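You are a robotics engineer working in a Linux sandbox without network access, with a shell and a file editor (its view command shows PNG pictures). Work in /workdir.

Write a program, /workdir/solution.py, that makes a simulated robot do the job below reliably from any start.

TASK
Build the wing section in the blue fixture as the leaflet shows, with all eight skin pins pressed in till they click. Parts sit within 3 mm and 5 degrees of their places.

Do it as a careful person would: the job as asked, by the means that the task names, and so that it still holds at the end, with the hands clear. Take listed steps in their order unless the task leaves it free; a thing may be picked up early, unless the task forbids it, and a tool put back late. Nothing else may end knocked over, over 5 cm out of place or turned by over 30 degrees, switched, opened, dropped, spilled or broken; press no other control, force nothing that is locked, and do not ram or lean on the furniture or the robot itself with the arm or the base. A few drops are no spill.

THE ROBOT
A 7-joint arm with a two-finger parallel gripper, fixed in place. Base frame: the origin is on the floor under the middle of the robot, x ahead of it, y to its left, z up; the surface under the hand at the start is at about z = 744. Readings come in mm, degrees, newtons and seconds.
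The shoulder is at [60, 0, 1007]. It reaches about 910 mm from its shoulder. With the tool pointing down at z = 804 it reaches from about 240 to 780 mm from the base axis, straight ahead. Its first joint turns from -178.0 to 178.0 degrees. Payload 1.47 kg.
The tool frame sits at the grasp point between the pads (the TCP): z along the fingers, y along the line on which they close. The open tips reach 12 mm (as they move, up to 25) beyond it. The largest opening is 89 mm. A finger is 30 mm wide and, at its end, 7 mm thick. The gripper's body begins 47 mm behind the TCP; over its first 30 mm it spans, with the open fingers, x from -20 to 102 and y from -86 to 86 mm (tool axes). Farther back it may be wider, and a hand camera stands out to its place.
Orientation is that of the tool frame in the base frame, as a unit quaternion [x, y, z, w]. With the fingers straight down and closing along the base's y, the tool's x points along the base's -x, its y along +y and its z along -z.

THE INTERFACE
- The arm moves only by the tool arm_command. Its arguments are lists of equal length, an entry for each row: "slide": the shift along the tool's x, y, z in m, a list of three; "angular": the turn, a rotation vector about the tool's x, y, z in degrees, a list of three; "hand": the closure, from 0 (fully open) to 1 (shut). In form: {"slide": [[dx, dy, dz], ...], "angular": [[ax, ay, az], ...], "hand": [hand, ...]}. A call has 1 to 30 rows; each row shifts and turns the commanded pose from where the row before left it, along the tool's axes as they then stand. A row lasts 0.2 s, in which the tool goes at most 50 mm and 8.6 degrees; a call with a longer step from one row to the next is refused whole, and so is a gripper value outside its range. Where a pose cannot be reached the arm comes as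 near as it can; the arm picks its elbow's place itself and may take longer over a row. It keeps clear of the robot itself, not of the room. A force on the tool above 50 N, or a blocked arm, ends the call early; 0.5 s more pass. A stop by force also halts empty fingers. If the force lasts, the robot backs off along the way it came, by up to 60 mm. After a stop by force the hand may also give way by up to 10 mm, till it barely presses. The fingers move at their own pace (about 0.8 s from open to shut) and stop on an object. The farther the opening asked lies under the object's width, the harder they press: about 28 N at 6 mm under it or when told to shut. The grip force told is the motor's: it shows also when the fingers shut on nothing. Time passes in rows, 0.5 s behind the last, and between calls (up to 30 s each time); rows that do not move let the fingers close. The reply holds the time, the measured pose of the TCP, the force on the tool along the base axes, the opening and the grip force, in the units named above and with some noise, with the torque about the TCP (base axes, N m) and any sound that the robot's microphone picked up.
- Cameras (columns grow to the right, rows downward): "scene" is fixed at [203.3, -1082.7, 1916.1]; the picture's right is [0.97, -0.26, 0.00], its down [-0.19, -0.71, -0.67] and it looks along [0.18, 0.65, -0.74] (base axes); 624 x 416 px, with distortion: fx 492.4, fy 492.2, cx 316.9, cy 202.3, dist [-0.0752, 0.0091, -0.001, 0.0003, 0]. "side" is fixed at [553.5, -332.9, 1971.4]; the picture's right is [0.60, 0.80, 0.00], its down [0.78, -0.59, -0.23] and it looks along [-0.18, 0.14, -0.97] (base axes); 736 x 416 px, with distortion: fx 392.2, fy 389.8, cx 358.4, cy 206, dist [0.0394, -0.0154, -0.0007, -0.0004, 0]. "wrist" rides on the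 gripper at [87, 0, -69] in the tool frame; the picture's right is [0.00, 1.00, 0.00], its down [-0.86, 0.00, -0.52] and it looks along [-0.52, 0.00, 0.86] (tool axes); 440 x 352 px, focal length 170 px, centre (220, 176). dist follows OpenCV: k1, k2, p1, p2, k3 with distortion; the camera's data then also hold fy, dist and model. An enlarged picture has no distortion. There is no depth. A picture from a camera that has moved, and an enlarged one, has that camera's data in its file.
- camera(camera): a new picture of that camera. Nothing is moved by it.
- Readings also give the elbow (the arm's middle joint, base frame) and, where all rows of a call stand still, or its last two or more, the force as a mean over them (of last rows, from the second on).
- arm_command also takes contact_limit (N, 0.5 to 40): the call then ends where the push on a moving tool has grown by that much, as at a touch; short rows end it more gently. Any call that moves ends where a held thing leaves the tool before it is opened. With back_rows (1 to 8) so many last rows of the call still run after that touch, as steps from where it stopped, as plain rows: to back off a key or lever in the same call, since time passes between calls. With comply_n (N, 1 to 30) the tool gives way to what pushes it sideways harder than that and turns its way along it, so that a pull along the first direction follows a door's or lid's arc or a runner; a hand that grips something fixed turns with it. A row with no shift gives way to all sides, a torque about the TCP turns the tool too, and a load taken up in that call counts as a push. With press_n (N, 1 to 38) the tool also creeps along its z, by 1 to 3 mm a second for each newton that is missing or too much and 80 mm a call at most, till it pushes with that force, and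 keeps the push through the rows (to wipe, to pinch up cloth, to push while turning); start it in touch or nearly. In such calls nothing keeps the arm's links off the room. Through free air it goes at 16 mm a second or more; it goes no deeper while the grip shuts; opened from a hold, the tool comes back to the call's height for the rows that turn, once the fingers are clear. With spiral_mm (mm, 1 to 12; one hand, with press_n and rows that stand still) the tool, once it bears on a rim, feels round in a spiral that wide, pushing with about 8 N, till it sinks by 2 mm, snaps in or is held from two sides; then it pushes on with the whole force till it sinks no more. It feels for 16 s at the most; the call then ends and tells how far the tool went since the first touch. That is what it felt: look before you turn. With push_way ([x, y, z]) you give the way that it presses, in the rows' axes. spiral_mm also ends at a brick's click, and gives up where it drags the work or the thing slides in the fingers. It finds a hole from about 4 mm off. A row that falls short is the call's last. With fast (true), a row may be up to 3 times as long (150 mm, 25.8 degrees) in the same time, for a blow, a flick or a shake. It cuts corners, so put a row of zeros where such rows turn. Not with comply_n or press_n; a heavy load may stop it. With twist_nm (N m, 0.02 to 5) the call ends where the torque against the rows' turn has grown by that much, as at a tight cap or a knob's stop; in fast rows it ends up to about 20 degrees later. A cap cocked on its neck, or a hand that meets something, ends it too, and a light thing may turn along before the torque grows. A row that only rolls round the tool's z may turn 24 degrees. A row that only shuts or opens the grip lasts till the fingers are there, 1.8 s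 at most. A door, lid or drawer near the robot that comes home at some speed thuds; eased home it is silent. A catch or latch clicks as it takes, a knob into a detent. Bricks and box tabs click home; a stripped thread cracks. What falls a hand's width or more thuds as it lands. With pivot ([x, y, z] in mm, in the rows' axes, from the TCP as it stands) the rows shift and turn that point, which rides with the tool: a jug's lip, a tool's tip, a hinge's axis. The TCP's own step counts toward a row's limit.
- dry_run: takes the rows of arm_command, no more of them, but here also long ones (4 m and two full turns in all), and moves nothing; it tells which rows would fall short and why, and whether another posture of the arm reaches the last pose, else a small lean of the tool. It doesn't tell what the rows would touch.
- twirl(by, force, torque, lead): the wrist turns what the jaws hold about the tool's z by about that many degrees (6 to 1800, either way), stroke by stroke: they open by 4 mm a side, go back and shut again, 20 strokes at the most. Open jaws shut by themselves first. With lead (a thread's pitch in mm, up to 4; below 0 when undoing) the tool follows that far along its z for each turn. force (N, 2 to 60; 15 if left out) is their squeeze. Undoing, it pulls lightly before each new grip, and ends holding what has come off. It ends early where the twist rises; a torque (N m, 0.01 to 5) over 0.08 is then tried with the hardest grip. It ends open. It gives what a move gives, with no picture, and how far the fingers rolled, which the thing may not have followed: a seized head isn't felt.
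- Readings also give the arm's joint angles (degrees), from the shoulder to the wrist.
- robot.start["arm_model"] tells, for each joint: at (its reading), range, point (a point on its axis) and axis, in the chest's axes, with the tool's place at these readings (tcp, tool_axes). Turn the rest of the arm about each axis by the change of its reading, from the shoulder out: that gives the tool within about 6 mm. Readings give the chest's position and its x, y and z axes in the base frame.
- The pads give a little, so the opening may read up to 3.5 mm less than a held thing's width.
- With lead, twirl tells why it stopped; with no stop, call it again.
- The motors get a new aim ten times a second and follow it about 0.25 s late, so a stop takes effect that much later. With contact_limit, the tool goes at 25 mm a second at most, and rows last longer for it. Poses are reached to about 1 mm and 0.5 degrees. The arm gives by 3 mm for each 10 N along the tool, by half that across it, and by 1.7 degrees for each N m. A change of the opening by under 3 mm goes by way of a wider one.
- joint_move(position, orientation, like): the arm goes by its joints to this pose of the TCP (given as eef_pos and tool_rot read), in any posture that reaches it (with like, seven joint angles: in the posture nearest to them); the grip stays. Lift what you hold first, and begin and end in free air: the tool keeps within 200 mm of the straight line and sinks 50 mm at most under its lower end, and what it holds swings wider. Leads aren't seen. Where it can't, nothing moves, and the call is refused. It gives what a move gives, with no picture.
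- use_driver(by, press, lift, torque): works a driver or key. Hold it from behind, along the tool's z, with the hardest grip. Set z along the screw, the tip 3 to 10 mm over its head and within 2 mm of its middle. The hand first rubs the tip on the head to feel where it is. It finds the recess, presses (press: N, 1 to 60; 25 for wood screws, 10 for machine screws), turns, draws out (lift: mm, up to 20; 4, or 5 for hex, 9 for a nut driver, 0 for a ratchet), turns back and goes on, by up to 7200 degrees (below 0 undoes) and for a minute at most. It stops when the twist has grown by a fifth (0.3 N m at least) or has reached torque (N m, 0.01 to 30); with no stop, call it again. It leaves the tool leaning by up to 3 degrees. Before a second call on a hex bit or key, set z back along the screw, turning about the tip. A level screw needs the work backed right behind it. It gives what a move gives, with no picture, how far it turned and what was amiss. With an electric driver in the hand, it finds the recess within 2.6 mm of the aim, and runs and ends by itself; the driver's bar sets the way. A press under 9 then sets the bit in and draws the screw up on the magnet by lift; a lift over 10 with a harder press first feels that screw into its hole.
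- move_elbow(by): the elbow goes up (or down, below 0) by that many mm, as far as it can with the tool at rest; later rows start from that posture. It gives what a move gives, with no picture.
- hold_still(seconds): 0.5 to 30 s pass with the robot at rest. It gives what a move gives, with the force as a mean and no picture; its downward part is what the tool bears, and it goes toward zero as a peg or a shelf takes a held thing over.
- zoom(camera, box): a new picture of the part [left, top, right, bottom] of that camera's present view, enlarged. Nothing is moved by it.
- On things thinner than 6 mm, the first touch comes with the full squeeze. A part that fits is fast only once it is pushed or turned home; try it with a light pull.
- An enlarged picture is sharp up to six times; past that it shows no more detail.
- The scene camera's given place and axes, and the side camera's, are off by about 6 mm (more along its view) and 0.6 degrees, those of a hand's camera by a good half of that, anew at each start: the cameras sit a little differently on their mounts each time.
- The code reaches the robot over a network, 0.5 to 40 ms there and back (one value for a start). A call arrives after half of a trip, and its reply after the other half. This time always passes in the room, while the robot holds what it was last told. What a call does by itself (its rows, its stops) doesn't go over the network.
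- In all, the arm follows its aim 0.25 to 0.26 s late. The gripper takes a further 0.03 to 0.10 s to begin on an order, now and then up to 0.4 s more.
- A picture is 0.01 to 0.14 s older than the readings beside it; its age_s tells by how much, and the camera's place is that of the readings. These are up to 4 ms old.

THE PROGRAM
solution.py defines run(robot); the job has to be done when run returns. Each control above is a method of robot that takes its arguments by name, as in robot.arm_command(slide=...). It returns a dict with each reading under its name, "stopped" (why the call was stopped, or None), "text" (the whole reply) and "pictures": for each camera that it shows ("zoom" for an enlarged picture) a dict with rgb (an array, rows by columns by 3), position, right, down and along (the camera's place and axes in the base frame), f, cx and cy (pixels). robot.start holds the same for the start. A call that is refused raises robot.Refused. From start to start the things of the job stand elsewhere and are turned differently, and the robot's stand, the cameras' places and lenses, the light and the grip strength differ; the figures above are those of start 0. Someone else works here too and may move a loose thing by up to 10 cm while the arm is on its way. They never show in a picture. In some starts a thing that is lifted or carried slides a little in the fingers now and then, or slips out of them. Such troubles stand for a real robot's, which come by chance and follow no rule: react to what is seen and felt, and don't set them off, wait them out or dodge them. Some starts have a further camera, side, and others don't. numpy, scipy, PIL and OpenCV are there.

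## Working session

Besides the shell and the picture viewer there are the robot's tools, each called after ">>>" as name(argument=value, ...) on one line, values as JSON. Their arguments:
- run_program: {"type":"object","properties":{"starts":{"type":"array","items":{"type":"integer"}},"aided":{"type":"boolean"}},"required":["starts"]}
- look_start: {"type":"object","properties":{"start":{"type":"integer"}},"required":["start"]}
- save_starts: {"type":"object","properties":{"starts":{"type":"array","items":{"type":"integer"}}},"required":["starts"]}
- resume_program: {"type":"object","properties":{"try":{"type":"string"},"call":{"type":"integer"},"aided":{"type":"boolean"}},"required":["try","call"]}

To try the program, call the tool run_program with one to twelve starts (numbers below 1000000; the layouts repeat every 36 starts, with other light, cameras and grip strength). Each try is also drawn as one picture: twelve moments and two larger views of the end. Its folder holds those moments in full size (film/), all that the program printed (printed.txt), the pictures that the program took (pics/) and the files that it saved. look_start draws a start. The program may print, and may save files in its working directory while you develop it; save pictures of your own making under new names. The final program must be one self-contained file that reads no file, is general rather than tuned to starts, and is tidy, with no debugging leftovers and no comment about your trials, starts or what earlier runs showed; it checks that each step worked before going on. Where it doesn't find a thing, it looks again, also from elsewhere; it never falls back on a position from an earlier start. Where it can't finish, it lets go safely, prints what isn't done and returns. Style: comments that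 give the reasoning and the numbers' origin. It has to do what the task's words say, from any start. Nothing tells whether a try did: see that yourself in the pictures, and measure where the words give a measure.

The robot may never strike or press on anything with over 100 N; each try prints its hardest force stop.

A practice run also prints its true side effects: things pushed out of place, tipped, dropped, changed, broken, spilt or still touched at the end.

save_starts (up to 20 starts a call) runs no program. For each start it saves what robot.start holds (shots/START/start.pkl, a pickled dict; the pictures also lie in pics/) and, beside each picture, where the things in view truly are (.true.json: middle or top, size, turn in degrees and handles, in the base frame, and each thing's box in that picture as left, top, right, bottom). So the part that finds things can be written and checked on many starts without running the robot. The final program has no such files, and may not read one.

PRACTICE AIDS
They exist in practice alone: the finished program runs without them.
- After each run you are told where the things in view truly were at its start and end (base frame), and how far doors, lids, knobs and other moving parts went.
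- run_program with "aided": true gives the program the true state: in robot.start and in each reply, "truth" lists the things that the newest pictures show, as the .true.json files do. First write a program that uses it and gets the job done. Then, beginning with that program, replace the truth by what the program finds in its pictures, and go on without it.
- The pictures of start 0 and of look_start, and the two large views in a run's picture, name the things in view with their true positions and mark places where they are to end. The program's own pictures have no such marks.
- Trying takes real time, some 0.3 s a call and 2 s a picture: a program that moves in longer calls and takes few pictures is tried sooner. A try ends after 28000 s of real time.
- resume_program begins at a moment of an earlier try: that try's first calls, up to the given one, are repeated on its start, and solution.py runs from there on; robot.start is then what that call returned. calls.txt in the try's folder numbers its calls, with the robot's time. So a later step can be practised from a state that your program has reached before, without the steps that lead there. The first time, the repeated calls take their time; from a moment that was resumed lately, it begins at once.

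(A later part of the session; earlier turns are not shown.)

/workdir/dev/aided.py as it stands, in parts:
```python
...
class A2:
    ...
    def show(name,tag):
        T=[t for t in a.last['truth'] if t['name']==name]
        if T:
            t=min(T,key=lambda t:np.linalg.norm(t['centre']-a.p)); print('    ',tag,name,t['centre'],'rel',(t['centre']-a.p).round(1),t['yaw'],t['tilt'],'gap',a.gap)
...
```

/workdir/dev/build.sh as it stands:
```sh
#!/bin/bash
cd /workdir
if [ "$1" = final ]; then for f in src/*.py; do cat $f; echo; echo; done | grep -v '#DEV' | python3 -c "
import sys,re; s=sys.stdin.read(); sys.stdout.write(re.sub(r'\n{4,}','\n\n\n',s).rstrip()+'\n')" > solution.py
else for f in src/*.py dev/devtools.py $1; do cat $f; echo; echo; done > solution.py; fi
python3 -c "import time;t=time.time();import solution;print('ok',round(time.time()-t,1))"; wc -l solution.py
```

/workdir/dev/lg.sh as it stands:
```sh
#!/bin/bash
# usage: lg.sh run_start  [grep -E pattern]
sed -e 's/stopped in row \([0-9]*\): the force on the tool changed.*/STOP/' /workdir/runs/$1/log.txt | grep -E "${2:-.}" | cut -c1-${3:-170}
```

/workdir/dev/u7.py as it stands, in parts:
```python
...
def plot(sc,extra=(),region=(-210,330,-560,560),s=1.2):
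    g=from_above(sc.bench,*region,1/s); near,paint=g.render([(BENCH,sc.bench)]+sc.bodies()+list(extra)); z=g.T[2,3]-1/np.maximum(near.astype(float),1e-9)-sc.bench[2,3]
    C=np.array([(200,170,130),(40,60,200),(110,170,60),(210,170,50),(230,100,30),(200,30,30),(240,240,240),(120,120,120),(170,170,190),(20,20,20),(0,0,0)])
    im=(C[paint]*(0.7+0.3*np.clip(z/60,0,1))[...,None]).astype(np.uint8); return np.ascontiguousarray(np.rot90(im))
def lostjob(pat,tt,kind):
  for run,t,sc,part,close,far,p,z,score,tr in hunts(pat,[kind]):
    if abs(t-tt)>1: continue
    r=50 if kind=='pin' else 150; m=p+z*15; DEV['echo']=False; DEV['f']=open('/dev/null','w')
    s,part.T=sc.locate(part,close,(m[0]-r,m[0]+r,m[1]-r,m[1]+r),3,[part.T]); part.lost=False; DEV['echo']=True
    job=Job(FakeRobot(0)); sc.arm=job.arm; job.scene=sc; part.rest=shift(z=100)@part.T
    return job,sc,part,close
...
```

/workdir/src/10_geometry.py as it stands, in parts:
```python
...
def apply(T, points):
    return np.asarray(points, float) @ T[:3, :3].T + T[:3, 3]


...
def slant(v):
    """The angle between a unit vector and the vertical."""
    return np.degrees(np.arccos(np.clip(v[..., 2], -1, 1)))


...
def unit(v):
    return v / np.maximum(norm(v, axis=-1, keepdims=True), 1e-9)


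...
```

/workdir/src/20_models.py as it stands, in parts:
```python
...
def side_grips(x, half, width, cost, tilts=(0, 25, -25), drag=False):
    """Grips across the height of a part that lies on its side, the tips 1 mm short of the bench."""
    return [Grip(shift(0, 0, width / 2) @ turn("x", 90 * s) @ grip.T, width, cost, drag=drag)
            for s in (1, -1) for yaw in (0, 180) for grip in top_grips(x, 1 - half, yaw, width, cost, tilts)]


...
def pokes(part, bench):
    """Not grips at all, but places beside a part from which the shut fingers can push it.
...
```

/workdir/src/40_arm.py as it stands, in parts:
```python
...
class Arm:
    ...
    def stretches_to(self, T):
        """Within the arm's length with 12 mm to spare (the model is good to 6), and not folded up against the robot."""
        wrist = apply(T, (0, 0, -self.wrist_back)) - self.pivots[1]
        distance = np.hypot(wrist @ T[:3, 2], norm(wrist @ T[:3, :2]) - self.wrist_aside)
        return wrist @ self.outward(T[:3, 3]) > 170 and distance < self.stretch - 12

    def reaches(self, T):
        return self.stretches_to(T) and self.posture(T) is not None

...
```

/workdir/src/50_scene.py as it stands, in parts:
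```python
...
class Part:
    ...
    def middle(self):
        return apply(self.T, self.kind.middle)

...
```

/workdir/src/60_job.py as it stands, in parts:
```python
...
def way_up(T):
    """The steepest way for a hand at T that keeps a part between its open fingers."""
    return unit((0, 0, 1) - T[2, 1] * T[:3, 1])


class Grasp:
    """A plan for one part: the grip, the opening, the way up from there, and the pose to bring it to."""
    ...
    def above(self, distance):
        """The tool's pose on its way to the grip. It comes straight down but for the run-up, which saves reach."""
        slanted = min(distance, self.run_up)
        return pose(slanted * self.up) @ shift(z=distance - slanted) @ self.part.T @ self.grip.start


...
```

>>> run_program(starts=[288,289,290,291,292,293,294,295,296,297,298,299])

```text
start 288: the program ran to its end; ended at 536 s after 416 calls; force stops 0; side effects: none; picture: runs/026_start288/film.png
truly, at the start (base frame, mm): wing rib middle [402.0, 238.0, 773.0], turned -90.0 degrees; wing rib middle [402.0, 204.0, 773.0], turned -90.0 degrees; wing rib middle [402.0, 170.0, 773.0], turned -90.0 degrees; wing rib middle [402.0, 136.0, 773.0], turned -90.0 degrees; wing rib middle [402.0, 102.0, 773.0], turned -90.0 degrees; wing spar middle [416.0, -267.0, 758.0], turned -4.0 degrees; stringer middle [349.0, 287.0, 746.0], turned 4.0 degrees; wing spar middle [413.0, -314.0, 758.0], turned 0.0 degrees; stringer middle [516.0, 391.0, 746.0], turned 27.0 degrees; skin panel middle [615.0, -452.0, 754.0], turned 1.0 degrees; skin pin middle [274.0, -552.0, 771.0], turned 0.0 degrees; skin pin middle [310.0, -552.0, 771.0], turned 0.0 degrees; skin pin middle [346.0, -552.0, 771.0], turned 0.0 degrees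; skin pin middle [382.0, -552.0, 771.0], turned 0.0 degrees; skin pin middle [418.0, -552.0, 771.0], turned 0.0 degrees; skin pin middle [454.0, -552.0, 771.0], turned 0.0 degrees
truly, at the end (base frame, mm): wing rib middle [412.0, 1.0, 777.0], turned -90.0 degrees; wing rib middle [412.0, -47.0, 777.0], turned -90.0 degrees; wing rib middle [413.0, -95.0, 777.0], turned -90.0 degrees; wing rib middle [413.0, -143.0, 777.0], turned -90.0 degrees; wing rib middle [413.0, -191.0, 777.0], turned -90.0 degrees; wing spar middle [340.0, -95.0, 784.0], turned -90.0 degrees; stringer middle [380.0, -94.0, 796.0], turned -90.0 degrees; wing spar middle [460.0, -95.0, 784.0], turned -90.0 degrees; stringer middle [420.0, -95.0, 796.0], turned -90.0 degrees; skin panel middle [400.0, -95.0, 817.0], turned -90.0 degrees; skin pin middle [340.0, -119.0, 817.0], turned 44.0 degrees; skin pin middle [460.0, -119.0, 817.0], turned 45.0 degrees; skin pin middle [340.0, -71.0, 817.0], turned 45.0 degrees; skin pin middle [460.0, -71.0, 817.0], turned 45.0 degrees; skin pin middle [340.0, -23.0, 817.0], turned 45.0 degrees; skin pin middle [460.0, -23.0, 817.0], turned 45.0 degrees
The wing section is built and all eight pins are home.

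start 289: the program ran to its end; ended at 571 s after 441 calls; force stops 0; side effects: none; picture: runs/026_start289/film.png
truly, at the start (base frame, mm): wing rib middle [116.0, 594.0, 773.0], turned -45.0 degrees; wing rib middle [140.0, 570.0, 773.0], turned -45.0 degrees; wing rib middle [165.0, 546.0, 773.0], turned -45.0 degrees; wing rib middle [189.0, 522.0, 773.0], turned -45.0 degrees; wing rib middle [213.0, 498.0, 773.0], turned -45.0 degrees; wing spar middle [512.0, 272.0, 758.0], turned 52.0 degrees; stringer middle [117.0, 669.0, 746.0], turned 52.0 degrees; wing spar middle [338.0, 175.0, 758.0], turned -40.0 degrees; stringer middle [39.0, 710.0, 746.0], turned 47.0 degrees; skin panel middle [607.0, 149.0, 754.0], turned 44.0 degrees; skin pin middle [584.0, -55.0, 771.0], turned 45.0 degrees; skin pin middle [610.0, -30.0, 771.0], turned 45.0 degrees; skin pin middle [635.0, -4.0, 771.0], turned 45.0 degrees; skin pin middle [660.0, 21.0, 771.0], turned 45.0 degrees; skin pin middle [686.0, 47.0, 771.0], turned 45.0 degrees; skin pin middle [711.0, 72.0, 771.0], turned 45.0 degrees
truly, at the end (base frame, mm): wing rib middle [291.0, 434.0, 777.0], turned -45.0 degrees; wing rib middle [325.0, 400.0, 777.0], turned -45.0 degrees; wing rib middle [359.0, 366.0, 777.0], turned -45.0 degrees; wing rib middle [393.0, 332.0, 777.0], turned -45.0 degrees; wing rib middle [427.0, 298.0, 777.0], turned -45.0 degrees; wing spar middle [308.0, 315.0, 784.0], turned 135.0 degrees; stringer middle [365.0, 371.0, 796.0], turned 135.0 degrees; wing spar middle [393.0, 399.0, 784.0], turned 135.0 degrees; stringer middle [336.0, 344.0, 796.0], turned 135.0 degrees; skin panel middle [350.0, 357.0, 817.0], turned 135.0 degrees; skin pin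 middle [444.0, 349.0, 817.0], turned 90.0 degrees; skin pin middle [325.0, 298.0, 817.0], turned 45.0 degrees; skin pin middle [410.0, 383.0, 817.0], turned 45.0 degrees; skin pin middle [291.0, 332.0, 817.0], turned 45.0 degrees; skin pin middle [376.0, 416.0, 817.0], turned 46.0 degrees; skin pin middle [257.0, 366.0, 817.0], turned 45.0 degrees
Trying again: the fingers shut to 0.2 mm, not on the stringer
The wing section is built and all eight pins are home.

start 290: the program ran to its end; ended at 535 s after 415 calls; force stops 0; side effects: none; picture: runs/026_start290/film.png
truly, at the start (base frame, mm): wing rib middle [452.0, 388.0, 773.0], turned -90.0 degrees; wing rib middle [452.0, 354.0, 773.0], turned -90.0 degrees; wing rib middle [452.0, 320.0, 773.0], turned -90.0 degrees; wing rib middle [452.0, 286.0, 773.0], turned -90.0 degrees; wing rib middle [452.0, 252.0, 773.0], turned -90.0 degrees; wing spar middle [396.0, -119.0, 758.0], turned -4.0 degrees; stringer middle [469.0, 547.0, 746.0], turned 162.0 degrees; wing spar middle [434.0, -170.0, 758.0], turned 2.0 degrees; stringer middle [535.0, 447.0, 746.0], turned -8.0 degrees; skin panel middle [440.0, -278.0, 754.0], turned -1.0 degrees; skin pin middle [324.0, -402.0, 771.0], turned 0.0 degrees; skin pin middle [360.0, -402.0, 771.0], turned 0.0 degrees; skin pin middle [396.0, -402.0, 771.0], turned 0.0 degrees; skin pin middle [432.0, -402.0, 771.0], turned 0.0 degrees; skin pin middle [468.0, -402.0, 771.0], turned 0.0 degrees; skin pin middle [504.0, -402.0, 771.0], turned 0.0 degrees
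truly, at the end (base frame, mm): wing rib middle [463.0, 151.0, 777.0], turned -90.0 degrees; wing rib middle [462.0, 103.0, 777.0], turned -90.0 degrees; wing rib middle [462.0, 55.0, 777.0], turned -90.0 degrees; wing rib middle [463.0, 7.0, 777.0], turned -90.0 degrees; wing rib middle [463.0, -41.0, 777.0], turned -90.0 degrees; wing spar middle [390.0, 55.0, 784.0], turned -90.0 degrees; stringer middle [430.0, 55.0, 796.0], turned -90.0 degrees; wing spar middle [510.0, 54.0, 784.0], turned 90.0 degrees; stringer middle [470.0, 56.0, 796.0], turned 90.0 degrees; skin panel middle [450.0, 55.0, 817.0], turned 90.0 degrees; skin pin middle [391.0, -17.0, 817.0], turned 45.0 degrees; skin pin middle [510.0, -18.0, 817.0], turned 45.0 degrees; skin pin middle [510.0, 30.0, 817.0], turned 45.0 degrees; skin pin middle [390.0, 127.0, 817.0], turned 45.0 degrees; skin pin middle [510.0, 126.0, 817.0], turned 45.0 degrees; skin pin middle [510.0, 78.0, 817.0], turned 45.0 degrees
The wing section is built and all eight pins are home.

start 291: the program ran to its end; ended at 548 s after 438 calls; force stops 0; side effects: none; picture: runs/026_start291/film.png
truly, at the start (base frame, mm): wing rib middle [402.0, 338.0, 773.0], turned -90.0 degrees; wing rib middle [402.0, 304.0, 773.0], turned -90.0 degrees; wing rib middle [402.0, 270.0, 773.0], turned -90.0 degrees; wing rib middle [402.0, 236.0, 773.0], turned -90.0 degrees; wing rib middle [402.0, 202.0, 773.0], turned -90.0 degrees; wing spar middle [441.0, -195.0, 758.0], turned 0.0 degrees; stringer middle [376.0, 483.0, 746.0], turned -11.0 degrees; wing spar middle [400.0, -229.0, 758.0], turned 0.0 degrees; stringer middle [524.0, 386.0, 746.0], turned 0.0 degrees; skin panel middle [492.0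, -345.0, 754.0], turned -174.0 degrees; skin pin middle [274.0, -452.0, 771.0], turned 0.0 degrees; skin pin middle [310.0, -452.0, 771.0], turned 0.0 degrees; skin pin middle [346.0, -452.0, 771.0], turned 0.0 degrees; skin pin middle [382.0, -452.0, 771.0], turned 0.0 degrees; skin pin middle [418.0, -452.0, 771.0], turned 0.0 degrees; skin pin middle [454.0, -452.0, 771.0], turned 0.0 degrees
truly, at the end (base frame, mm): wing rib middle [413.0, 101.0, 777.0], turned -90.0 degrees; wing rib middle [413.0, 53.0, 777.0], turned -90.0 degrees; wing rib middle [413.0, 5.0, 777.0], turned -90.0 degrees; wing rib middle [413.0, -43.0, 777.0], turned -90.0 degrees; wing rib middle [413.0, -91.0, 777.0], turned -90.0 degrees; wing spar middle [460.0, 5.0, 784.0], turned 90.0 degrees; stringer middle [420.0, 5.0, 796.0], turned 90.0 degrees; wing spar middle [340.0, 5.0, 784.0], turned 90.0 degrees; stringer middle [380.0, 5.0, 796.0], turned 90.0 degrees; skin panel middle [400.0, 5.0, 817.0], turned -90.0 degrees; skin pin middle [341.0, -67.0, 817.0], turned 45.0 degrees; skin pin middle [460.0, -67.0, 817.0], turned 45.0 degrees; skin pin middle [340.0, -19.0, 817.0], turned 45.0 degrees; skin pin middle [460.0, -19.0, 817.0], turned 45.0 degrees; skin pin middle [340.0, 29.0, 817.0], turned 45.0 degrees; skin pin middle [460.0, 29.0, 817.0], turned 45.0 degrees
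Trying again: the fingers met something on the way down to a stringer
The wing section is built and all eight pins are home.

start 292: the program ran to its end; ended at 505 s after 404 calls; force stops 0; side effects: none; picture: runs/026_start292/film.png
truly, at the start (base frame, mm): wing rib middle [116.0, 665.0, 773.0], turned -45.0 degrees; wing rib middle [140.0, 641.0, 773.0], turned -45.0 degrees; wing rib middle [165.0, 617.0, 773.0], turned -45.0 degrees; wing rib middle [189.0, 593.0, 773.0], turned -45.0 degrees; wing rib middle [213.0, 569.0, 773.0], turned -45.0 degrees; wing spar middle [494.0, 324.0, 758.0], turned 42.0 degrees; stringer middle [-2.0, 748.0, 746.0], turned -129.0 degrees; wing spar middle [484.0, 235.0, 758.0], turned 38.0 degrees; stringer middle [37.0, 685.0, 746.0], turned 32.0 degrees; skin panel middle [578.0, 159.0, 754.0], turned 47.0 degrees; skin pin middle [584.0, 15.0, 771.0], turned 45.0 degrees; skin pin middle [610.0, 41.0, 771.0], turned 45.0 degrees; skin pin middle [635.0, 66.0, 771.0], turned 45.0 degrees; skin pin middle [660.0, 92.0, 771.0], turned 45.0 degrees; skin pin middle [686.0, 117.0, 771.0], turned 45.0 degrees; skin pin middle [711.0, 143.0, 771.0], turned 45.0 degrees
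truly, at the end (base frame, mm): wing rib middle [291.0, 505.0, 777.0], turned -45.0 degrees; wing rib middle [325.0, 471.0, 777.0], turned -45.0 degrees; wing rib middle [359.0, 437.0, 777.0], turned -45.0 degrees; wing rib middle [393.0, 403.0, 777.0], turned -45.0 degrees; wing rib middle [427.0, 369.0, 777.0], turned -45.0 degrees; wing spar middle [308.0, 386.0, 784.0], turned 135.0 degrees; stringer middle [337.0, 414.0, 796.0], turned 135.0 degrees; wing spar middle [393.0, 470.0, 784.0], turned 135.0 degrees; stringer middle [365.0, 442.0, 796.0], turned 135.0 degrees; skin panel middle [350.0, 427.0, 817.0], turned 135.0 degrees; skin pin middle [325.0, 369.0, 817.0], turned 90.0 degrees; skin pin middle [410.0, 453.0, 817.0], turned 45.0 degrees; skin pin middle [291.0, 403.0, 817.0], turned 68.0 degrees; skin pin middle [376.0, 487.0, 817.0], turned 45.0 degrees; skin pin middle [257.0, 437.0, 817.0], turned 45.0 degrees; skin pin middle [342.0, 521.0, 817.0], turned 45.0 degrees
The wing section is built and all eight pins are home.

start 293: the program ran to its end; ended at 579 s after 452 calls; force stops 0; side effects: none; picture: runs/026_start293/film.png
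truly, at the start (base frame, mm): wing rib middle [552.0, 388.0, 773.0], turned -90.0 degrees; wing rib middle [552.0, 354.0, 773.0], turned -90.0 degrees; wing rib middle [552.0, 320.0, 773.0], turned -90.0 degrees; wing rib middle [552.0, 286.0, 773.0], turned -90.0 degrees; wing rib middle [552.0, 252.0, 773.0], turned -90.0 degrees; wing spar middle [570.0, -141.0, 758.0], turned 0.0 degrees; stringer middle [548.0, 421.0, 746.0], turned 2.0 degrees; wing spar middle [494.0, -191.0, 758.0], turned -174.0 degrees; stringer middle [688.0, 507.0, 746.0], turned 176.0 degrees; skin panel middle [523.0, -304.0, 754.0], turned -1.0 degrees; skin pin middle [424.0, -402.0, 771.0], turned 0.0 degrees; skin pin middle [460.0, -402.0, 771.0], turned 0.0 degrees; skin pin middle [496.0, -402.0, 771.0], turned 0.0 degrees; skin pin middle [532.0, -402.0, 771.0], turned 0.0 degrees; skin pin middle [568.0, -402.0, 771.0], turned 0.0 degrees; skin pin middle [604.0, -402.0, 771.0], turned 0.0 degrees
truly, at the end (base frame, mm): wing rib middle [563.0, 151.0, 777.0], turned -90.0 degrees; wing rib middle [563.0, 103.0, 777.0], turned -90.0 degrees; wing rib middle [563.0, 55.0, 777.0], turned -90.0 degrees; wing rib middle [562.0, 7.0, 777.0], turned -90.0 degrees; wing rib middle [562.0, -41.0, 777.0], turned -90.0 degrees; wing spar middle [490.0, 55.0, 784.0], turned 90.0 degrees; stringer middle [530.0, 54.0, 796.0], turned 90.0 degrees; wing spar middle [610.0, 54.0, 784.0], turned -90.0 degrees; stringer middle [570.0, 55.0, 796.0], turned 90.0 degrees; skin panel middle [550.0, 55.0, 817.0], turned 90.0 degrees; skin pin middle [610.0, 78.0, 817.0], turned 45.0 degrees; skin pin middle [610.0, 126.0, 817.0], turned 45.0 degrees; skin pin middle [490.0, 127.0, 817.0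], turned 45.0 degrees; skin pin middle [490.0, 79.0, 817.0], turned 45.0 degrees; skin pin middle [610.0, 30.0, 817.0], turned 45.0 degrees; skin pin middle [490.0, 31.0, 817.0], turned 45.0 degrees
The wing section is built and all eight pins are home.

start 294: the program ran to its end; ended at 613 s after 482 calls; force stops 0; side effects: none; picture: runs/026_start294/film.png
truly, at the start (base frame, mm): wing rib middle [502.0, 388.0, 773.0], turned -90.0 degrees; wing rib middle [502.0, 354.0, 773.0], turned -90.0 degrees; wing rib middle [502.0, 320.0, 773.0], turned -90.0 degrees; wing rib middle [502.0, 286.0, 773.0], turned -90.0 degrees; wing rib middle [502.0, 252.0, 773.0], turned -90.0 degrees; wing spar middle [448.0, -126.0, 758.0], turned -173.0 degrees; stringer middle [590.0, 430.0, 746.0], turned -1.0 degrees; wing spar middle [657.0, -46.0, 758.0], turned 88.0 degrees; stringer middle [513.0, 548.0, 746.0], turned 159.0 degrees; skin panel middle [496.0, -288.0, 754.0], turned -178.0 degrees; skin pin middle [374.0, -402.0, 771.0], turned 0.0 degrees; skin pin middle [410.0, -402.0, 771.0], turned 0.0 degrees; skin pin middle [446.0, -402.0, 771.0], turned 0.0 degrees; skin pin middle [482.0, -402.0, 771.0], turned 0.0 degrees; skin pin middle [518.0, -402.0, 771.0], turned 0.0 degrees; skin pin middle [554.0, -402.0, 771.0], turned 0.0 degrees
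truly, at the end (base frame, mm): wing rib middle [513.0, 103.0, 777.0], turned -90.0 degrees; wing rib middle [513.0, 55.0, 777.0], turned -90.0 degrees; wing rib middle [513.0, 7.0, 777.0], turned -90.0 degrees; wing rib middle [513.0, -41.0, 777.0], turned -90.0 degrees; wing rib middle [513.0, 151.0, 777.0], turned -90.0 degrees; wing spar middle [560.0, 55.0, 784.0], turned 90.0 degrees; stringer middle [521.0, 56.0, 796.0], turned 90.0 degrees; wing spar middle [440.0, 55.0, 784.0], turned -90.0 degrees; stringer middle [481.0, 55.0, 796.0], turned 90.0 degrees; skin panel middle [500.0, 55.0, 817.0], turned -90.0 degrees; skin pin middle [440.0, 31.0, 817.0], turned 45.0 degrees; skin pin middle [440.0, 79.0, 817.0], turned 45.0 degrees; skin pin middle [560.0, 127.0, 817.0], turned 45.0 degrees; skin pin middle [440.0, 127.0, 817.0], turned 45.0 degrees; skin pin middle [560.0, 79.0, 817.0], turned 45.0 degrees; skin pin middle [560.0, 31.0, 817.0], turned 45.0 degrees
Trying again: stopped on the way: the held thing left the tool; the commanded pose is now the measured one
The wing section is built and all eight pins are home.

start 295: the program ran to its end; ended at 520 s after 408 calls; force stops 0; side effects: none; picture: runs/026_start295/film.png
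truly, at the start (base frame, mm): wing rib middle [452.0, 388.0, 773.0], turned -90.0 degrees; wing rib middle [452.0, 354.0, 773.0], turned -90.0 degrees; wing rib middle [452.0, 320.0, 773.0], turned -90.0 degrees; wing rib middle [452.0, 286.0, 773.0], turned -90.0 degrees; wing rib middle [452.0, 252.0, 773.0], turned -90.0 degrees; wing spar middle [422.0, -127.0, 758.0], turned 7.0 degrees; stringer middle [443.0, 466.0, 746.0], turned 180.0 degrees; wing spar middle [453.0, -177.0, 758.0], turned 0.0 degrees; stringer middle [407.0, 545.0, 746.0], turned -172.0 degrees; skin panel middle [581.0, -277.0, 754.0], turned -177.0 degrees; skin pin middle [324.0, -402.0, 771.0], turned 0.0 degrees; skin pin middle [360.0, -402.0, 771.0], turned 0.0 degrees; skin pin middle [396.0, -402.0, 771.0], turned 0.0 degrees; skin pin middle [432.0, -402.0, 771.0], turned 0.0 degrees; skin pin middle [468.0, -402.0, 771.0], turned 0.0 degrees; skin pin middle [504.0, -402.0, 771.0], turned 0.0 degrees
truly, at the end (base frame, mm): wing rib middle [463.0, 151.0, 777.0], turned -90.0 degrees; wing rib middle [462.0, 103.0, 777.0], turned -90.0 degrees; wing rib middle [462.0, 55.0, 777.0], turned -90.0 degrees; wing rib middle [462.0, 7.0, 777.0], turned -90.0 degrees; wing rib middle [462.0, -41.0, 777.0], turned -90.0 degrees; wing spar middle [390.0, 55.0, 784.0], turned -90.0 degrees; stringer middle [430.0, 54.0, 796.0], turned -90.0 degrees; wing spar middle [510.0, 55.0, 784.0], turned 90.0 degrees; stringer middle [470.0, 55.0, 796.0], turned -90.0 degrees; skin panel middle [450.0, 55.0, 817.0], turned -90.0 degrees; skin pin middle [390.0, -17.0, 817.0], turned 45.0 degrees; skin pin middle [510.0, -17.0, 817.0], turned 45.0 degrees; skin pin middle [510.0, 31.0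, 817.0], turned 45.0 degrees; skin pin middle [390.0, 127.0, 817.0], turned 45.0 degrees; skin pin middle [510.0, 127.0, 817.0], turned 45.0 degrees; skin pin middle [510.0, 79.0, 817.0], turned 45.0 degrees
The wing section is built and all eight pins are home.

start 296: the program ran to its end; ended at 575 s after 448 calls; force stops 0; side effects: none; picture: runs/026_start296/film.png
truly, at the start (base frame, mm): wing rib middle [402.0, 288.0, 773.0], turned -90.0 degrees; wing rib middle [402.0, 254.0, 773.0], turned -90.0 degrees; wing rib middle [402.0, 220.0, 773.0], turned -90.0 degrees; wing rib middle [402.0, 186.0, 773.0], turned -90.0 degrees; wing rib middle [402.0, 152.0, 773.0], turned -90.0 degrees; wing spar middle [444.0, -225.0, 758.0], turned -4.0 degrees; stringer middle [577.0, 332.0, 746.0], turned -3.0 degrees; wing spar middle [719.0, -468.0, 758.0], turned -88.0 degrees; stringer middle [391.0, 445.0, 746.0], turned 13.0 degrees; skin panel middle [389.0, -353.0, 754.0], turned -5.0 degrees; skin pin middle [274.0, -502.0, 771.0], turned 0.0 degrees; skin pin middle [310.0, -502.0, 771.0], turned 0.0 degrees; skin pin middle [346.0, -502.0, 771.0], turned 0.0 degrees; skin pin middle [382.0, -502.0, 771.0], turned 0.0 degrees; skin pin middle [418.0, -502.0, 771.0], turned 0.0 degrees; skin pin middle [454.0, -502.0, 771.0], turned 0.0 degrees
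truly, at the end (base frame, mm): wing rib middle [412.0, 51.0, 777.0], turned -90.0 degrees; wing rib middle [412.0, 3.0, 777.0], turned -90.0 degrees; wing rib middle [412.0, -45.0, 777.0], turned -90.0 degrees; wing rib middle [412.0, -93.0, 777.0], turned -90.0 degrees; wing rib middle [412.0, -141.0, 777.0], turned -90.0 degrees; wing spar middle [460.0, -45.0, 784.0], turned -90.0 degrees; stringer middle [420.0, -44.0, 796.0], turned -90.0 degrees; wing spar middle [340.0, -45.0, 784.0], turned 90.0 degrees; stringer middle [380.0, -46.0, 796.0], turned -90.0 degrees; skin panel middle [400.0, -45.0, 817.0], turned -90.0 degrees; skin pin middle [340.0, -117.0, 817.0], turned 0.0 degrees; skin pin middle [460.0, -117.0, 816.0], turned 45.0 degrees; skin pin middle [340.0, -69.0, 816.0], turned 45.0 degrees; skin pin middle [460.0, -69.0, 817.0], turned 45.0 degrees; skin pin middle [340.0, -21.0, 817.0], turned 45.0 degrees; skin pin middle [460.0, -21.0, 817.0], turned 45.0 degrees
Trying again: the fingers shut to 0.1 mm, not on the stringer
The wing section is built and all eight pins are home.

start 297: the program ran to its end; ended at 547 s after 439 calls; force stops 0; side effects: none; picture: runs/026_start297/film.png
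truly, at the start (base frame, mm): wing rib middle [452.0, 388.0, 773.0], turned -90.0 degrees; wing rib middle [452.0, 354.0, 773.0], turned -90.0 degrees; wing rib middle [452.0, 320.0, 773.0], turned -90.0 degrees; wing rib middle [452.0, 286.0, 773.0], turned -90.0 degrees; wing rib middle [452.0, 252.0, 773.0], turned -90.0 degrees; wing spar middle [463.0, -116.0, 758.0], turned 3.0 degrees; stringer middle [454.0, 539.0, 746.0], turned 2.0 degrees; wing spar middle [504.0, -166.0, 758.0], turned -1.0 degrees; stringer middle [465.0, 467.0, 746.0], turned -15.0 degrees; skin panel middle [482.0, -292.0, 754.0], turned 5.0 degrees; skin pin middle [324.0, -402.0, 771.0], turned 0.0 degrees; skin pin middle [360.0, -402.0, 771.0], turned 0.0 degrees; skin pin middle [396.0, -402.0, 771.0], turned 0.0 degrees; skin pin middle [432.0, -402.0, 771.0], turned 0.0 degrees; skin pin middle [468.0, -402.0, 771.0], turned 0.0 degrees; skin pin middle [504.0, -402.0, 771.0], turned 0.0 degrees
truly, at the end (base frame, mm): wing rib middle [462.0, 151.0, 777.0], turned -90.0 degrees; wing rib middle [462.0, 103.0, 777.0], turned -90.0 degrees; wing rib middle [462.0, 55.0, 777.0], turned -90.0 degrees; wing rib middle [462.0, 7.0, 777.0], turned -90.0 degrees; wing rib middle [462.0, -41.0, 777.0], turned -90.0 degrees; wing spar middle [390.0, 55.0, 784.0], turned 90.0 degrees; stringer middle [429.0, 55.0, 796.0], turned 90.0 degrees; wing spar middle [510.0, 55.0, 784.0], turned 90.0 degrees; stringer middle [470.0, 55.0, 796.0], turned 90.0 degrees; skin panel middle [450.0, 55.0, 817.0], turned 90.0 degrees; skin pin middle [390.0, -17.0, 817.0], turned 45.0 degrees; skin pin middle [510.0, -17.0, 817.0], turned 45.0 degrees; skin pin middle [510.0, 31.0, 817.0],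 turned 45.0 degrees; skin pin middle [390.0, 127.0, 817.0], turned 45.0 degrees; skin pin middle [509.0, 127.0, 817.0], turned 45.0 degrees; skin pin middle [509.0, 79.0, 817.0], turned 45.0 degrees
Trying again: the stringer does not lie between the fingers as planned
The wing section is built and all eight pins are home.

start 298: the program ran to its end; ended at 528 s after 414 calls; force stops 0; side effects: none; picture: runs/026_start298/film.png
truly, at the start (base frame, mm): wing rib middle [452.0, 438.0, 773.0], turned -90.0 degrees; wing rib middle [452.0, 404.0, 773.0], turned -90.0 degrees; wing rib middle [452.0, 370.0, 773.0], turned -90.0 degrees; wing rib middle [452.0, 336.0, 773.0], turned -90.0 degrees; wing rib middle [452.0, 302.0, 773.0], turned -90.0 degrees; wing spar middle [423.0, -96.0, 758.0], turned 1.0 degrees; stringer middle [487.0, 521.0, 746.0], turned 3.0 degrees; wing spar middle [600.0, 15.0, 758.0], turned -91.0 degrees; stringer middle [476.0, 635.0, 746.0], turned -174.0 degrees; skin panel middle [422.0, -242.0, 754.0], turned -1.0 degrees; skin pin middle [324.0, -352.0, 771.0], turned 0.0 degrees; skin pin middle [360.0, -352.0, 771.0], turned 0.0 degrees; skin pin middle [396.0, -352.0, 771.0], turned 0.0 degrees; skin pin middle [432.0, -352.0, 771.0], turned 0.0 degrees; skin pin middle [468.0, -352.0, 771.0], turned 0.0 degrees; skin pin middle [504.0, -352.0, 771.0], turned 0.0 degrees
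truly, at the end (base frame, mm): wing rib middle [462.0, 201.0, 777.0], turned -90.0 degrees; wing rib middle [462.0, 153.0, 777.0], turned -90.0 degrees; wing rib middle [462.0, 105.0, 777.0], turned -90.0 degrees; wing rib middle [462.0, 57.0, 777.0], turned -90.0 degrees; wing rib middle [463.0, 9.0, 777.0], turned -90.0 degrees; wing spar middle [510.0, 105.0, 784.0], turned 90.0 degrees; stringer middle [470.0, 105.0, 796.0], turned 90.0 degrees; wing spar middle [390.0, 105.0, 784.0], turned 90.0 degrees; stringer middle [430.0, 105.0, 796.0], turned 90.0 degrees; skin panel middle [450.0, 105.0, 817.0], turned 90.0 degrees; skin pin middle [390.0, 81.0, 817.0], turned 45.0 degrees; skin pin middle [390.0, 129.0, 817.0], turned 45.0 degrees; skin pin middle [510.0, 177.0, 817.0], turned 45.0 degrees; skin pin middle [390.0, 177.0, 817.0], turned 90.0 degrees; skin pin middle [510.0, 129.0, 817.0], turned 45.0 degrees; skin pin middle [510.0, 81.0, 816.0], turned 45.0 degrees
The wing section is built and all eight pins are home.

start 299: the program ran to its end; ended at 530 s after 416 calls; force stops 0; side effects: none; picture: runs/026_start299/film.png
truly, at the start (base frame, mm): wing rib middle [187.0, 524.0, 773.0], turned -45.0 degrees; wing rib middle [211.0, 500.0, 773.0], turned -45.0 degrees; wing rib middle [235.0, 475.0, 773.0], turned -45.0 degrees; wing rib middle [259.0, 451.0, 773.0], turned -45.0 degrees; wing rib middle [283.0, 427.0, 773.0], turned -45.0 degrees; wing spar middle [563.0, 181.0, 758.0], turned 51.0 degrees; stringer middle [84.0, 606.0, 746.0], turned -135.0 degrees; wing spar middle [558.0, 98.0, 758.0], turned 43.0 degrees; stringer middle [202.0, 655.0, 746.0], turned 52.0 degrees; skin panel middle [664.0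, 47.0, 754.0], turned 41.0 degrees; skin pin middle [655.0, -126.0, 771.0], turned 45.0 degrees; skin pin middle [680.0, -101.0, 771.0], turned 45.0 degrees; skin pin middle [706.0, -75.0, 771.0], turned 45.0 degrees; skin pin middle [731.0, -50.0, 771.0], turned 45.0 degrees; skin pin middle [757.0, -24.0, 771.0], turned 45.0 degrees; skin pin middle [782.0, 1.0, 771.0], turned 45.0 degrees
truly, at the end (base frame, mm): wing rib middle [362.0, 363.0, 777.0], turned -45.0 degrees; wing rib middle [395.0, 329.0, 777.0], turned -45.0 degrees; wing rib middle [430.0, 295.0, 777.0], turned -45.0 degrees; wing rib middle [464.0, 261.0, 777.0], turned -45.0 degrees; wing rib middle [498.0, 228.0, 777.0], turned -45.0 degrees; wing spar middle [378.0, 244.0, 784.0], turned -45.0 degrees; stringer middle [406.0, 273.0, 796.0], turned 135.0 degrees; wing spar middle [463.0, 329.0, 784.0], turned -45.0 degrees; stringer middle [435.0, 301.0, 796.0], turned -45.0 degrees; skin panel middle [420.0, 286.0, 817.0], turned -45.0 degrees; skin pin middle [480.0, 312.0, 816.0], turned 90.0 degrees; skin pin middle [361.0, 261.0, 816.0], turned 45.0 degrees; skin pin middle [446.0, 346.0, 817.0], turned 45.0 degrees; skin pin middle [327.0, 295.0, 817.0], turned 45.0 degrees; skin pin middle [412.0, 380.0, 817.0], turned 45.0 degrees; skin pin middle [396.0, 227.0, 817.0], turned 45.0 degrees
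The wing section is built and all eight pins are home.
```

View /workdir/runs/026_start291/film.png

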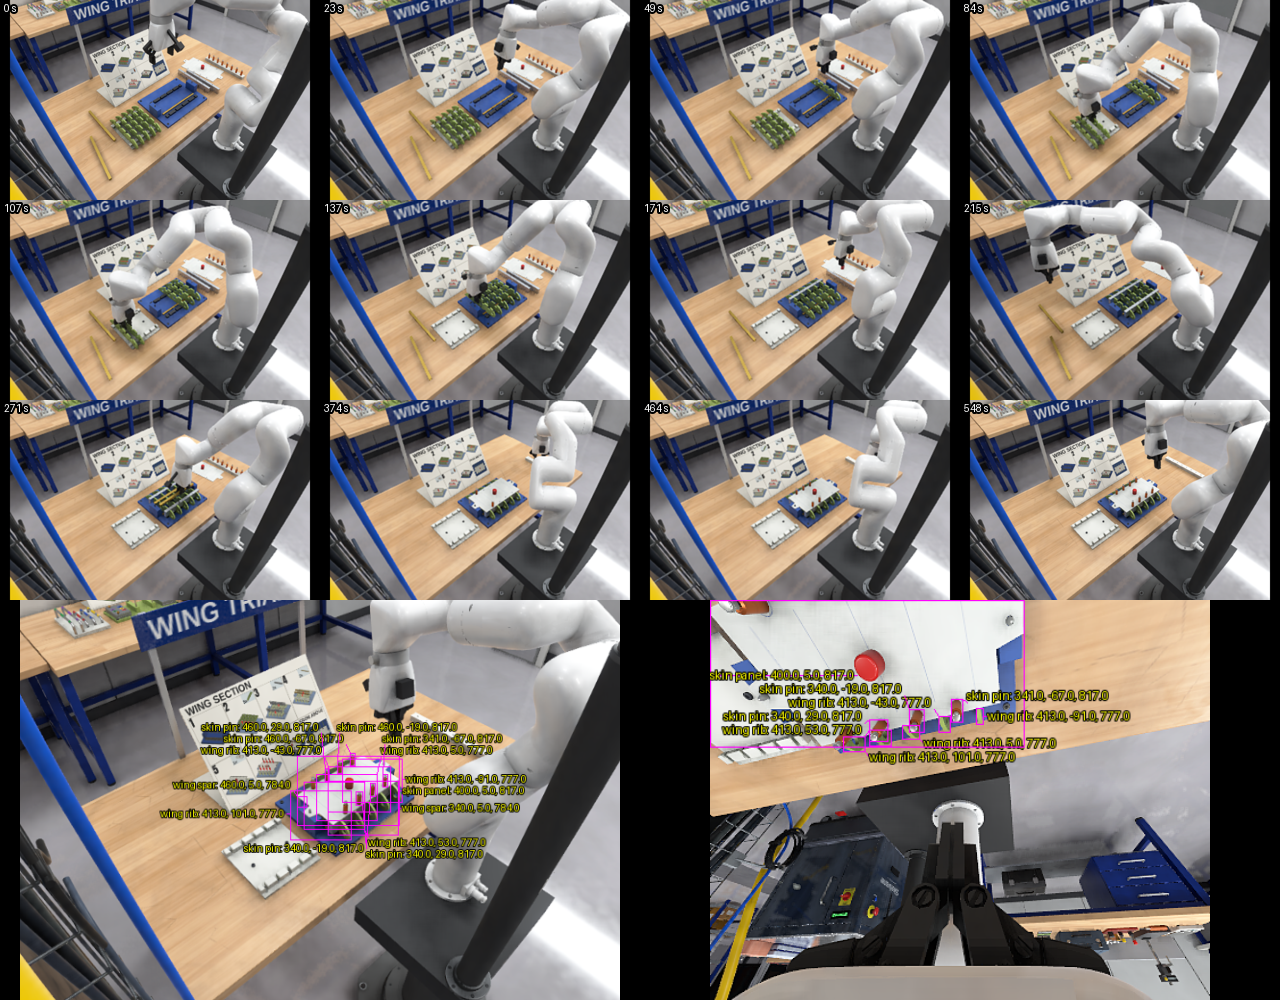

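```bash
cd /workdir; ls runs/026_start291 runs/026_start291/film; ls runs/026_start291/pics | wc -l; du -sh runs; df -h /workdir | tail -1; cat runs/026_start291/printed.txt
```

```text
runs/026_start291:
calls.txt
film
film.png
pics
printed.txt
solution.py

runs/026_start291/film:
00_0s.png
01_23s.png
02_49s.png
03_84s.png
04_107s.png
05_137s.png
06_171s.png
07_215s.png
08_271s.png
09_374s.png
10_464s.png
11_548s.png
218
1.2G	runs
/dev/vda        252G  2.7G   79G   4% /
Trying again: the fingers met something on the way down to a stringer
The wing section is built and all eight pins are home.
```

```bash
cd /workdir; cat dev/u9.py; cat dev/u7.py | head -60; cat runs/025_start224/printed.txt; dev/lg.sh 025_start224 "DROP|hunt|ASIDE|SETBACK|plan spar" 200 | tail -20; cat dev/mc.py; cat dev/x_poke.py dev/x_mix.py
```

```text
exec(open('dev/u7.py').read().rsplit("if __name__",1)[0])
job,sc,part,close=lostjob('019_start188',315.6,'spar')
arm=job.arm
print(part.T.round(2), sc.extent, sc.stand[:3,3])
n=0
for g in SPAR.handles:
    T=part.T@g.start
    lean=slant(-T[:3,2])
    if lean<g.steepest and arm.stretches_to(T):
        up=unit(np.round(25*way_up(T))/25); G=Grasp(part,g,g.span+14,up,20,0)
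        print(g.T[:3,3].round(),g.T[:3,2].round(1),g.drag,round(float(lean)),[arm.reaches(G.above(d)) for d in (110,60,20,0)])
gs=list(job.grasps([part],SPAR.handles+SPAR.grips)); print(len(gs))
for g in gs[:8]: print(g.grip.T[:3,3].round(),g.grip.drag,g.cost,g.run_up)
sim(job,SPAR)
exec(open('dev/hunts.py').read().rsplit('if __name__',1)[0])
def plot(sc,extra=(),region=(-210,330,-560,560),s=1.2):
    g=from_above(sc.bench,*region,1/s); near,paint=g.render([(BENCH,sc.bench)]+sc.bodies()+list(extra)); z=g.T[2,3]-1/np.maximum(near.astype(float),1e-9)-sc.bench[2,3]
    C=np.array([(200,170,130),(40,60,200),(110,170,60),(210,170,50),(230,100,30),(200,30,30),(240,240,240),(120,120,120),(170,170,190),(20,20,20),(0,0,0)])
    im=(C[paint]*(0.7+0.3*np.clip(z/60,0,1))[...,None]).astype(np.uint8); return np.ascontiguousarray(np.rot90(im))
def lostjob(pat,tt,kind):
  for run,t,sc,part,close,far,p,z,score,tr in hunts(pat,[kind]):
    if abs(t-tt)>1: continue
    r=50 if kind=='pin' else 150; m=p+z*15; DEV['echo']=False; DEV['f']=open('/dev/null','w')
    s,part.T=sc.locate(part,close,(m[0]-r,m[0]+r,m[1]-r,m[1]+r),3,[part.T]); part.lost=False; DEV['echo']=True
    job=Job(FakeRobot(0)); sc.arm=job.arm; job.scene=sc; part.rest=shift(z=100)@part.T
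    return job,sc,part,close
if __name__=='__main__':
    ims=[]
    for pat,tt in (('013_start48',350.4),('013_start49',571.1)):
        job,sc,part,close=lostjob(pat,tt,'spar'); print(pat,sc.fixture[:3,3],[(g.grip.T[:3,3].round(),g.opening) for g in job.grasps([part],SPAR.handles)])
        ims+=[plot(sc,s=.7),close[1].rgb.astype(np.uint8)]; sim(job,SPAR)
    show(ims,2)
Trying again: the spar slipped out of the fingers
Stopping: there is no way to take the next spar
Not in place: 1 x spar, 2 x stringer, 1 x skin, 8 x pin
145.3 plan spar 44. -180. -12  grip -24. -0. 35  z 0. 0. -1  w 14 roll 0 slant 0 open 28 cost 0.49
169.7 plan spar 318. -423. -12  grip 30. 0. 41  z -0.3 -0. -1. w 14 roll 12 slant 19 open 43 cost 5.91
187.7 DROP far spar
191.0 SETBACK the spar slipped out of the fingers
218.6 hunt spar 319.34 -419.42 -4.95 1. -0.01 -0. 0.79
exec(open('dev/u7.py').read().rsplit('if __name__',1)[0])
from multiprocessing import Pool
import io,contextlib
kind=KINDS[sys.argv[1]]; N=int(sys.argv[2]); S0=int(sys.argv[3]) if len(sys.argv)>3 else 0
RUNS=[f.split('/')[1] for f in sorted(glob.glob('runs/01[2345]*/log.txt')) if 'start41' not in f]
def setup(seed):
    rng=np.random.default_rng(seed); run=RUNS[rng.integers(len(RUNS))]; job,sc=rjob(run,12); R=runviews(run)
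    k=next(i for i,r in enumerate(R) if len(r['parts'])==18); job,sc=rjob(run,k); sc.held=None
    n=rng.integers(len(kind.seats))
    for K in STEPS[:STEPS.index(kind)+1]:
        P=[p for p in sc.parts if p.kind is K]
        for p,seat in list(zip(P,K.seats))[:n if K is kind else 99]: p.T=p.rest=p.seat=sc.fixture@seat
    part=[p for p in sc.parts if p.kind is kind and p.seat is None][0]; seat=job.open_seats(kind)[0]
    rel=sc.relief(sc.bench,700,[part]); a,b=apply(part.T,kind.middle),apply(seat,kind.middle)
    for _ in range(3000):
        s=rng.uniform(0,1)**1.5; c=a+s*(b-a)+np.r_[rng.normal(0,45 if kind is PIN else 25,2),0]
        base={PIN:turn('y',90),SPAR:turn('x',rng.choice([0,90,-90,90,-90])),RIB:turn('x',rng.choice([90,-90]))}.get(kind,np.eye(4))
        yaw=rng.uniform(0,360) if kind is PIN else heading(part.T[:,0])+s*90*rng.choice([-1,1])+rng.normal(0,15)
        T=pose(c)@turn('z',yaw)@base@pose(-kind.middle); pts=kind.shape.points
        T=shift(z=-rel.room(apply(T,pts),0))@T; P=apply(T,pts); low=P[P[:,2]<P[:,2].min()+.6]
        sup=np.array([rel.room(q[None],0)<1.2 for q in low[::2]]); Q=low[::2][sup]
        if len(Q)<3: continue
        m=apply(T,kind.middle)
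        if kind is PIN:
            if sup.mean()<.7: continue
        elif cv2.pointPolygonTest(cv2.convexHull(Q[:,:2].astype(np.float32)),tuple(map(float,m[:2])),True)<2: continue
        if kind is PIN and rng.random()<.6:
            way=T[:3,1]*rng.choice([-1,1]); T0=T
            for i in range(int(rng.uniform(30,200))):
                U=pose(way)@T; r=rel.room(apply(U,pts),0)
                if r<-.5: break
                if r>1.5: U=shift(z=-r)@U
                T=U
        if not sc.on_bench(apply(T,pts),0): continue
        if kind is PIN and rel.room(apply(T,pts),0)>-.6 and np.mean([rel.room(q[None],0)<1.2 for q in apply(T,[(5.95,0,z) for z in range(2,26,2)])])<.7: continue
        break
    part.T=T; part.rest=shift(z=200)@T; return run,job,sc,part,n
def one(seed):
    run,job,sc,part,n=setup(seed); T0=part.T; steps=[]; t=time.time(); ok=False
    for _ in range(14):
        try: g=job.choose(kind,job.open_seats(kind)[0])
        except GiveUp: break
        p=g.part; p.T=g.outcome if g.purpose=='aside' else g.goal; p.tried.append(g.grip.cost)
        if p is part: steps.append('drag' if g.grip.drag else g.purpose)
        if g.purpose=='seat': p.seat=g.goal
        if g.purpose!='aside' or slant(p.T[:3,2])<1 and kind not in (RIB,PIN): p.rest=p.T
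        if part.seat is not None: ok=True; break
    im=None
    if not ok:
        c=apply(inv(sc.bench),part.middle()); r=90 if kind is PIN else 170; im=plot(sc,region=(c[0]-r,c[0]+r,c[1]-r,c[1]+r),s=130/r); im=np.ascontiguousarray(im[:255,:255]); cv2.putText(im,str(seed),(2,14),0,.5,(255,255,0))
    return seed,run,ok,steps,apply(inv(sc.fixture),apply(T0,kind.middle)).round(),round(norm(apply(T0,kind.middle)[:2])),time.time()-t,im
if __name__=='__main__':
    cv2.setNumThreads(1); R=Pool(2).map(one,range(S0,S0+N),1)
    from collections import Counter
    print(Counter(' '.join(r[3]) if r[2] else 'FAIL' for r in R),'time',np.percentile([r[6] for r in R],[50,90,100]).round())
    for r in R:
        if not r[2]: print(r[0],r[1],r[3],r[4],'radius',r[5])
    ims=[r[7] for r in R if r[7] is not None][:15]
    if ims: show(ims,5)
DROP.update(p=dict(pin=0.3), most=dict(pin=2), limit=2200)
_plan_aside = Job.plan_aside
def plan_aside(self, part, targets):
    global islice
    if not getattr(part,'poked',0):
        keep = islice; islice = lambda *a: []
        g = _plan_aside(self, part, targets); islice = keep
        if g: part.poked = 1; devlog('FORCED POKE'); return g
    return _plan_aside(self, part, targets)
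Job.plan_aside = plan_aside
_devdrop = devdrop
def devdrop(job, where, route=None):
    part = job.scene.held
    if part is not None and part.kind in (SPAR, STRINGER) and where == 'lift' and norm(part.T[:2, 3]) > 790 and not DROP.get('far'):
        DROP['far'] = 1; arm = job.arm; P = arm.T @ job.scene.grip
        arm.move(shift(z=-55) @ P @ turn('x', 25 * np.sign(P[:3, 1] @ arm.outward(P[:3, 3])) * (part.kind is SPAR)) @ inv(P) @ arm.aim)
        devlog('DROP far', part.kind.name); arm.fingers(job.width + 20); arm.wait(0.5); arm.fingers(0); job.check_hold()
    _devdrop(job, where, route)
DROP.update(p=dict(spar=0.7,pin=0.3), most=dict(pin=3), roll=('spar',), limit=2200)
```

```bash
cd /workdir; export OMP_NUM_THREADS=1 OPENBLAS_NUM_THREADS=1; dev/build.sh; cat > dev/u12.py <<'EOF'
exec(open('dev/u7.py').read().rsplit("if __name__",1)[0])
job,sc,part,close=lostjob('025_start224',218.6,'spar')
arm=job.arm
print(part.T.round(2), np.array(sc.extent), norm(part.middle()[:2]))
P=pokes(part,sc.bench); print(len(P))
for g in P:
    T=part.T@g.start
    w=apply(T,(0,0,-arm.wrist_back))-arm.pivots[1]; d=np.hypot(w@T[:3,2],norm(w@T[:3,:2])-arm.wrist_aside)
    G=Grasp(part,g,0,unit(way_up(T)),20,0)
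    print(np.round(g.ways[0],2),round(float(slant(-T[:3,2]))),round(arm.stretch-d),[arm.reaches(G.above(d)) for d in (110,60,20,0)])
for g in SPAR.handles+SPAR.grips:
    T=part.T@g.start
    if slant(-T[:3,2])<g.steepest and arm.stretches_to(T):
        G=Grasp(part,g,0,unit(way_up(T)),20,0)
        print('H',g.T[:3,3].round(),g.drag,round(float(slant(-T[:3,2]))),[arm.reaches(G.above(d)) for d in (110,60,20,0)])
show([plot(sc,s=.9)],1)
EOF
python3 dev/u12.py 2>&1 | tail -60
```

```text
ok 0.6
1949 solution.py
[[  -0.01    0.      1.    719.49]
 [  -1.     -0.     -0.01 -464.32]
 [  -0.     -1.      0.    746.3 ]
 [   0.      0.      0.      1.  ]] [-202  380 -612  582] 870.1724807561387
36
[ 1. -0.] 0 -63 [np.False_, np.False_, np.False_, np.False_]
[ 1. -0.] 20 -140 [np.False_, np.False_, np.False_, np.False_]
[ 1. -0.] 35 -199 [np.False_, np.False_, np.False_, np.False_]
[ 1. -0.] 50 -252 [np.False_, np.False_, np.False_, np.False_]
[0.97 0.26] 0 -67 [np.False_, np.False_, np.False_, np.False_]
[0.97 0.26] 20 -127 [np.False_, np.False_, np.False_, np.False_]
[0.97 0.26] 35 -174 [np.False_, np.False_, np.False_, np.False_]
[0.97 0.26] 50 -217 [np.False_, np.False_, np.False_, np.False_]
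[0.87 0.5 ] 0 -74 [np.False_, np.False_, np.False_, np.False_]
[0.87 0.5 ] 20 -113 [np.False_, np.False_, np.False_, np.False_]
[0.87 0.5 ] 35 -145 [np.False_, np.False_, np.False_, np.False_]
[0.87 0.5 ] 50 -177 [np.False_, np.False_, np.False_, np.False_]
[-0.87  0.5 ] 0 -152 [np.False_, np.False_, np.False_, np.False_]
[-0.87  0.5 ] 20 -67 [np.False_, np.False_, np.False_, np.False_]
[-0.87  0.5 ] 35 -20 [np.False_, np.False_, np.False_, np.False_]
[-0.87  0.5 ] 50 5 [True, True, np.False_, np.False_]
[-0.97  0.26] 0 -141 [np.False_, np.False_, np.False_, np.False_]
[-0.97  0.26] 20 -61 [np.False_, np.False_, np.False_, np.False_]
[-0.97  0.26] 35 -16 [np.False_, np.False_, np.False_, np.False_]
[-0.97  0.26] 50 10 [True, True, True, np.False_]
[-1.  0.] 0 -131 [np.False_, np.False_, np.False_, np.False_]
[-1.  0.] 20 -60 [np.False_, np.False_, np.False_, np.False_]
[-1.  0.] 35 -20 [np.False_, np.False_, np.False_, np.False_]
[-1.  0.] 50 4 [True, np.False_, np.False_, np.False_]
[-0.97 -0.26] 0 -128 [np.False_, np.False_, np.False_, np.False_]
[-0.97 -0.26] 20 -72 [np.False_, np.False_, np.False_, np.False_]
[-0.97 -0.26] 35 -40 [np.False_, np.False_, np.False_, np.False_]
[-0.97 -0.26] 50 -21 [np.False_, np.False_, np.False_, np.False_]
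[ 0.87 -0.5 ] 0 -42 [np.False_, np.False_, np.False_, np.False_]
[ 0.87 -0.5 ] 20 -136 [np.False_, np.False_, np.False_, np.False_]
[ 0.87 -0.5 ] 35 -205 [np.False_, np.False_, np.False_, np.False_]
[ 0.87 -0.5 ] 50 -267 [np.False_, np.False_, np.False_, np.False_]
[ 0.97 -0.26] 0 -54 [np.False_, np.False_, np.False_, np.False_]
[ 0.97 -0.26] 20 -142 [np.False_, np.False_, np.False_, np.False_]
[ 0.97 -0.26] 35 -208 [np.False_, np.False_, np.False_, np.False_]
[ 0.97 -0.26] 50 -268 [np.False_, np.False_, np.False_, np.False_]
```

```bash
cd /workdir; export OMP_NUM_THREADS=1 OPENBLAS_NUM_THREADS=1; cat > dev/u12.py <<'EOF'
exec(open('dev/u7.py').read().rsplit("if __name__",1)[0])
job,sc,part,close=lostjob('025_start224',218.6,'spar')
arm=job.arm
for x in (-124,124,-110,110):
  for tilt in (0,25,-25,40,-40,55,-55):
    for g in side_grips(x,7,36,1,(tilt,),drag=True):
      T=part.T@g.start
      if slant(-T[:3,2])>63: continue
      w=apply(T,(0,0,-arm.wrist_back))-arm.pivots[1]; d=np.hypot(w@T[:3,2],norm(w@T[:3,:2])-arm.wrist_aside)
      G=Grasp(part,g,0,unit(way_up(T)),20,0)
      if arm.stretch-d>-20: print(x,tilt,T[:3,3].round(),T[:3,0].round(1),round(arm.stretch-d),[bool(arm.reaches(G.above(d))) for d in (110,60,20,0)])
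EOF
python3 dev/u12.py 2>&1 | tail -60
```

```text
-124 25 [ 739. -330.  769.] [ 0.   0.9 -0.4] 7 [False, False, False, False]
-124 -25 [ 739. -330.  769.] [-0.  -0.9  0.4] 7 [False, False, False, False]
-124 40 [ 739. -325.  769.] [ 0.   0.8 -0.6] 21 [True, True, True, True]
-124 -40 [ 739. -325.  769.] [-0.  -0.8  0.6] 21 [True, True, True, True]
-124 55 [ 739. -321.  767.] [ 0.   0.6 -0.8] 24 [True, True, True, True]
-124 -55 [ 739. -321.  767.] [-0.  -0.6  0.8] 24 [True, True, True, True]
-110 25 [ 739. -344.  769.] [ 0.   0.9 -0.4] 3 [False, False, False, False]
-110 -25 [ 739. -344.  769.] [-0.  -0.9  0.4] 3 [False, False, False, False]
-110 40 [ 739. -339.  769.] [ 0.   0.8 -0.6] 17 [True, True, True, True]
-110 -40 [ 739. -339.  769.] [-0.  -0.8  0.6] 17 [True, True, True, True]
-110 55 [ 739. -335.  767.] [ 0.   0.6 -0.8] 22 [True, True, True, True]
-110 -55 [ 739. -335.  767.] [-0.  -0.6  0.8] 22 [True, True, True, True]
```

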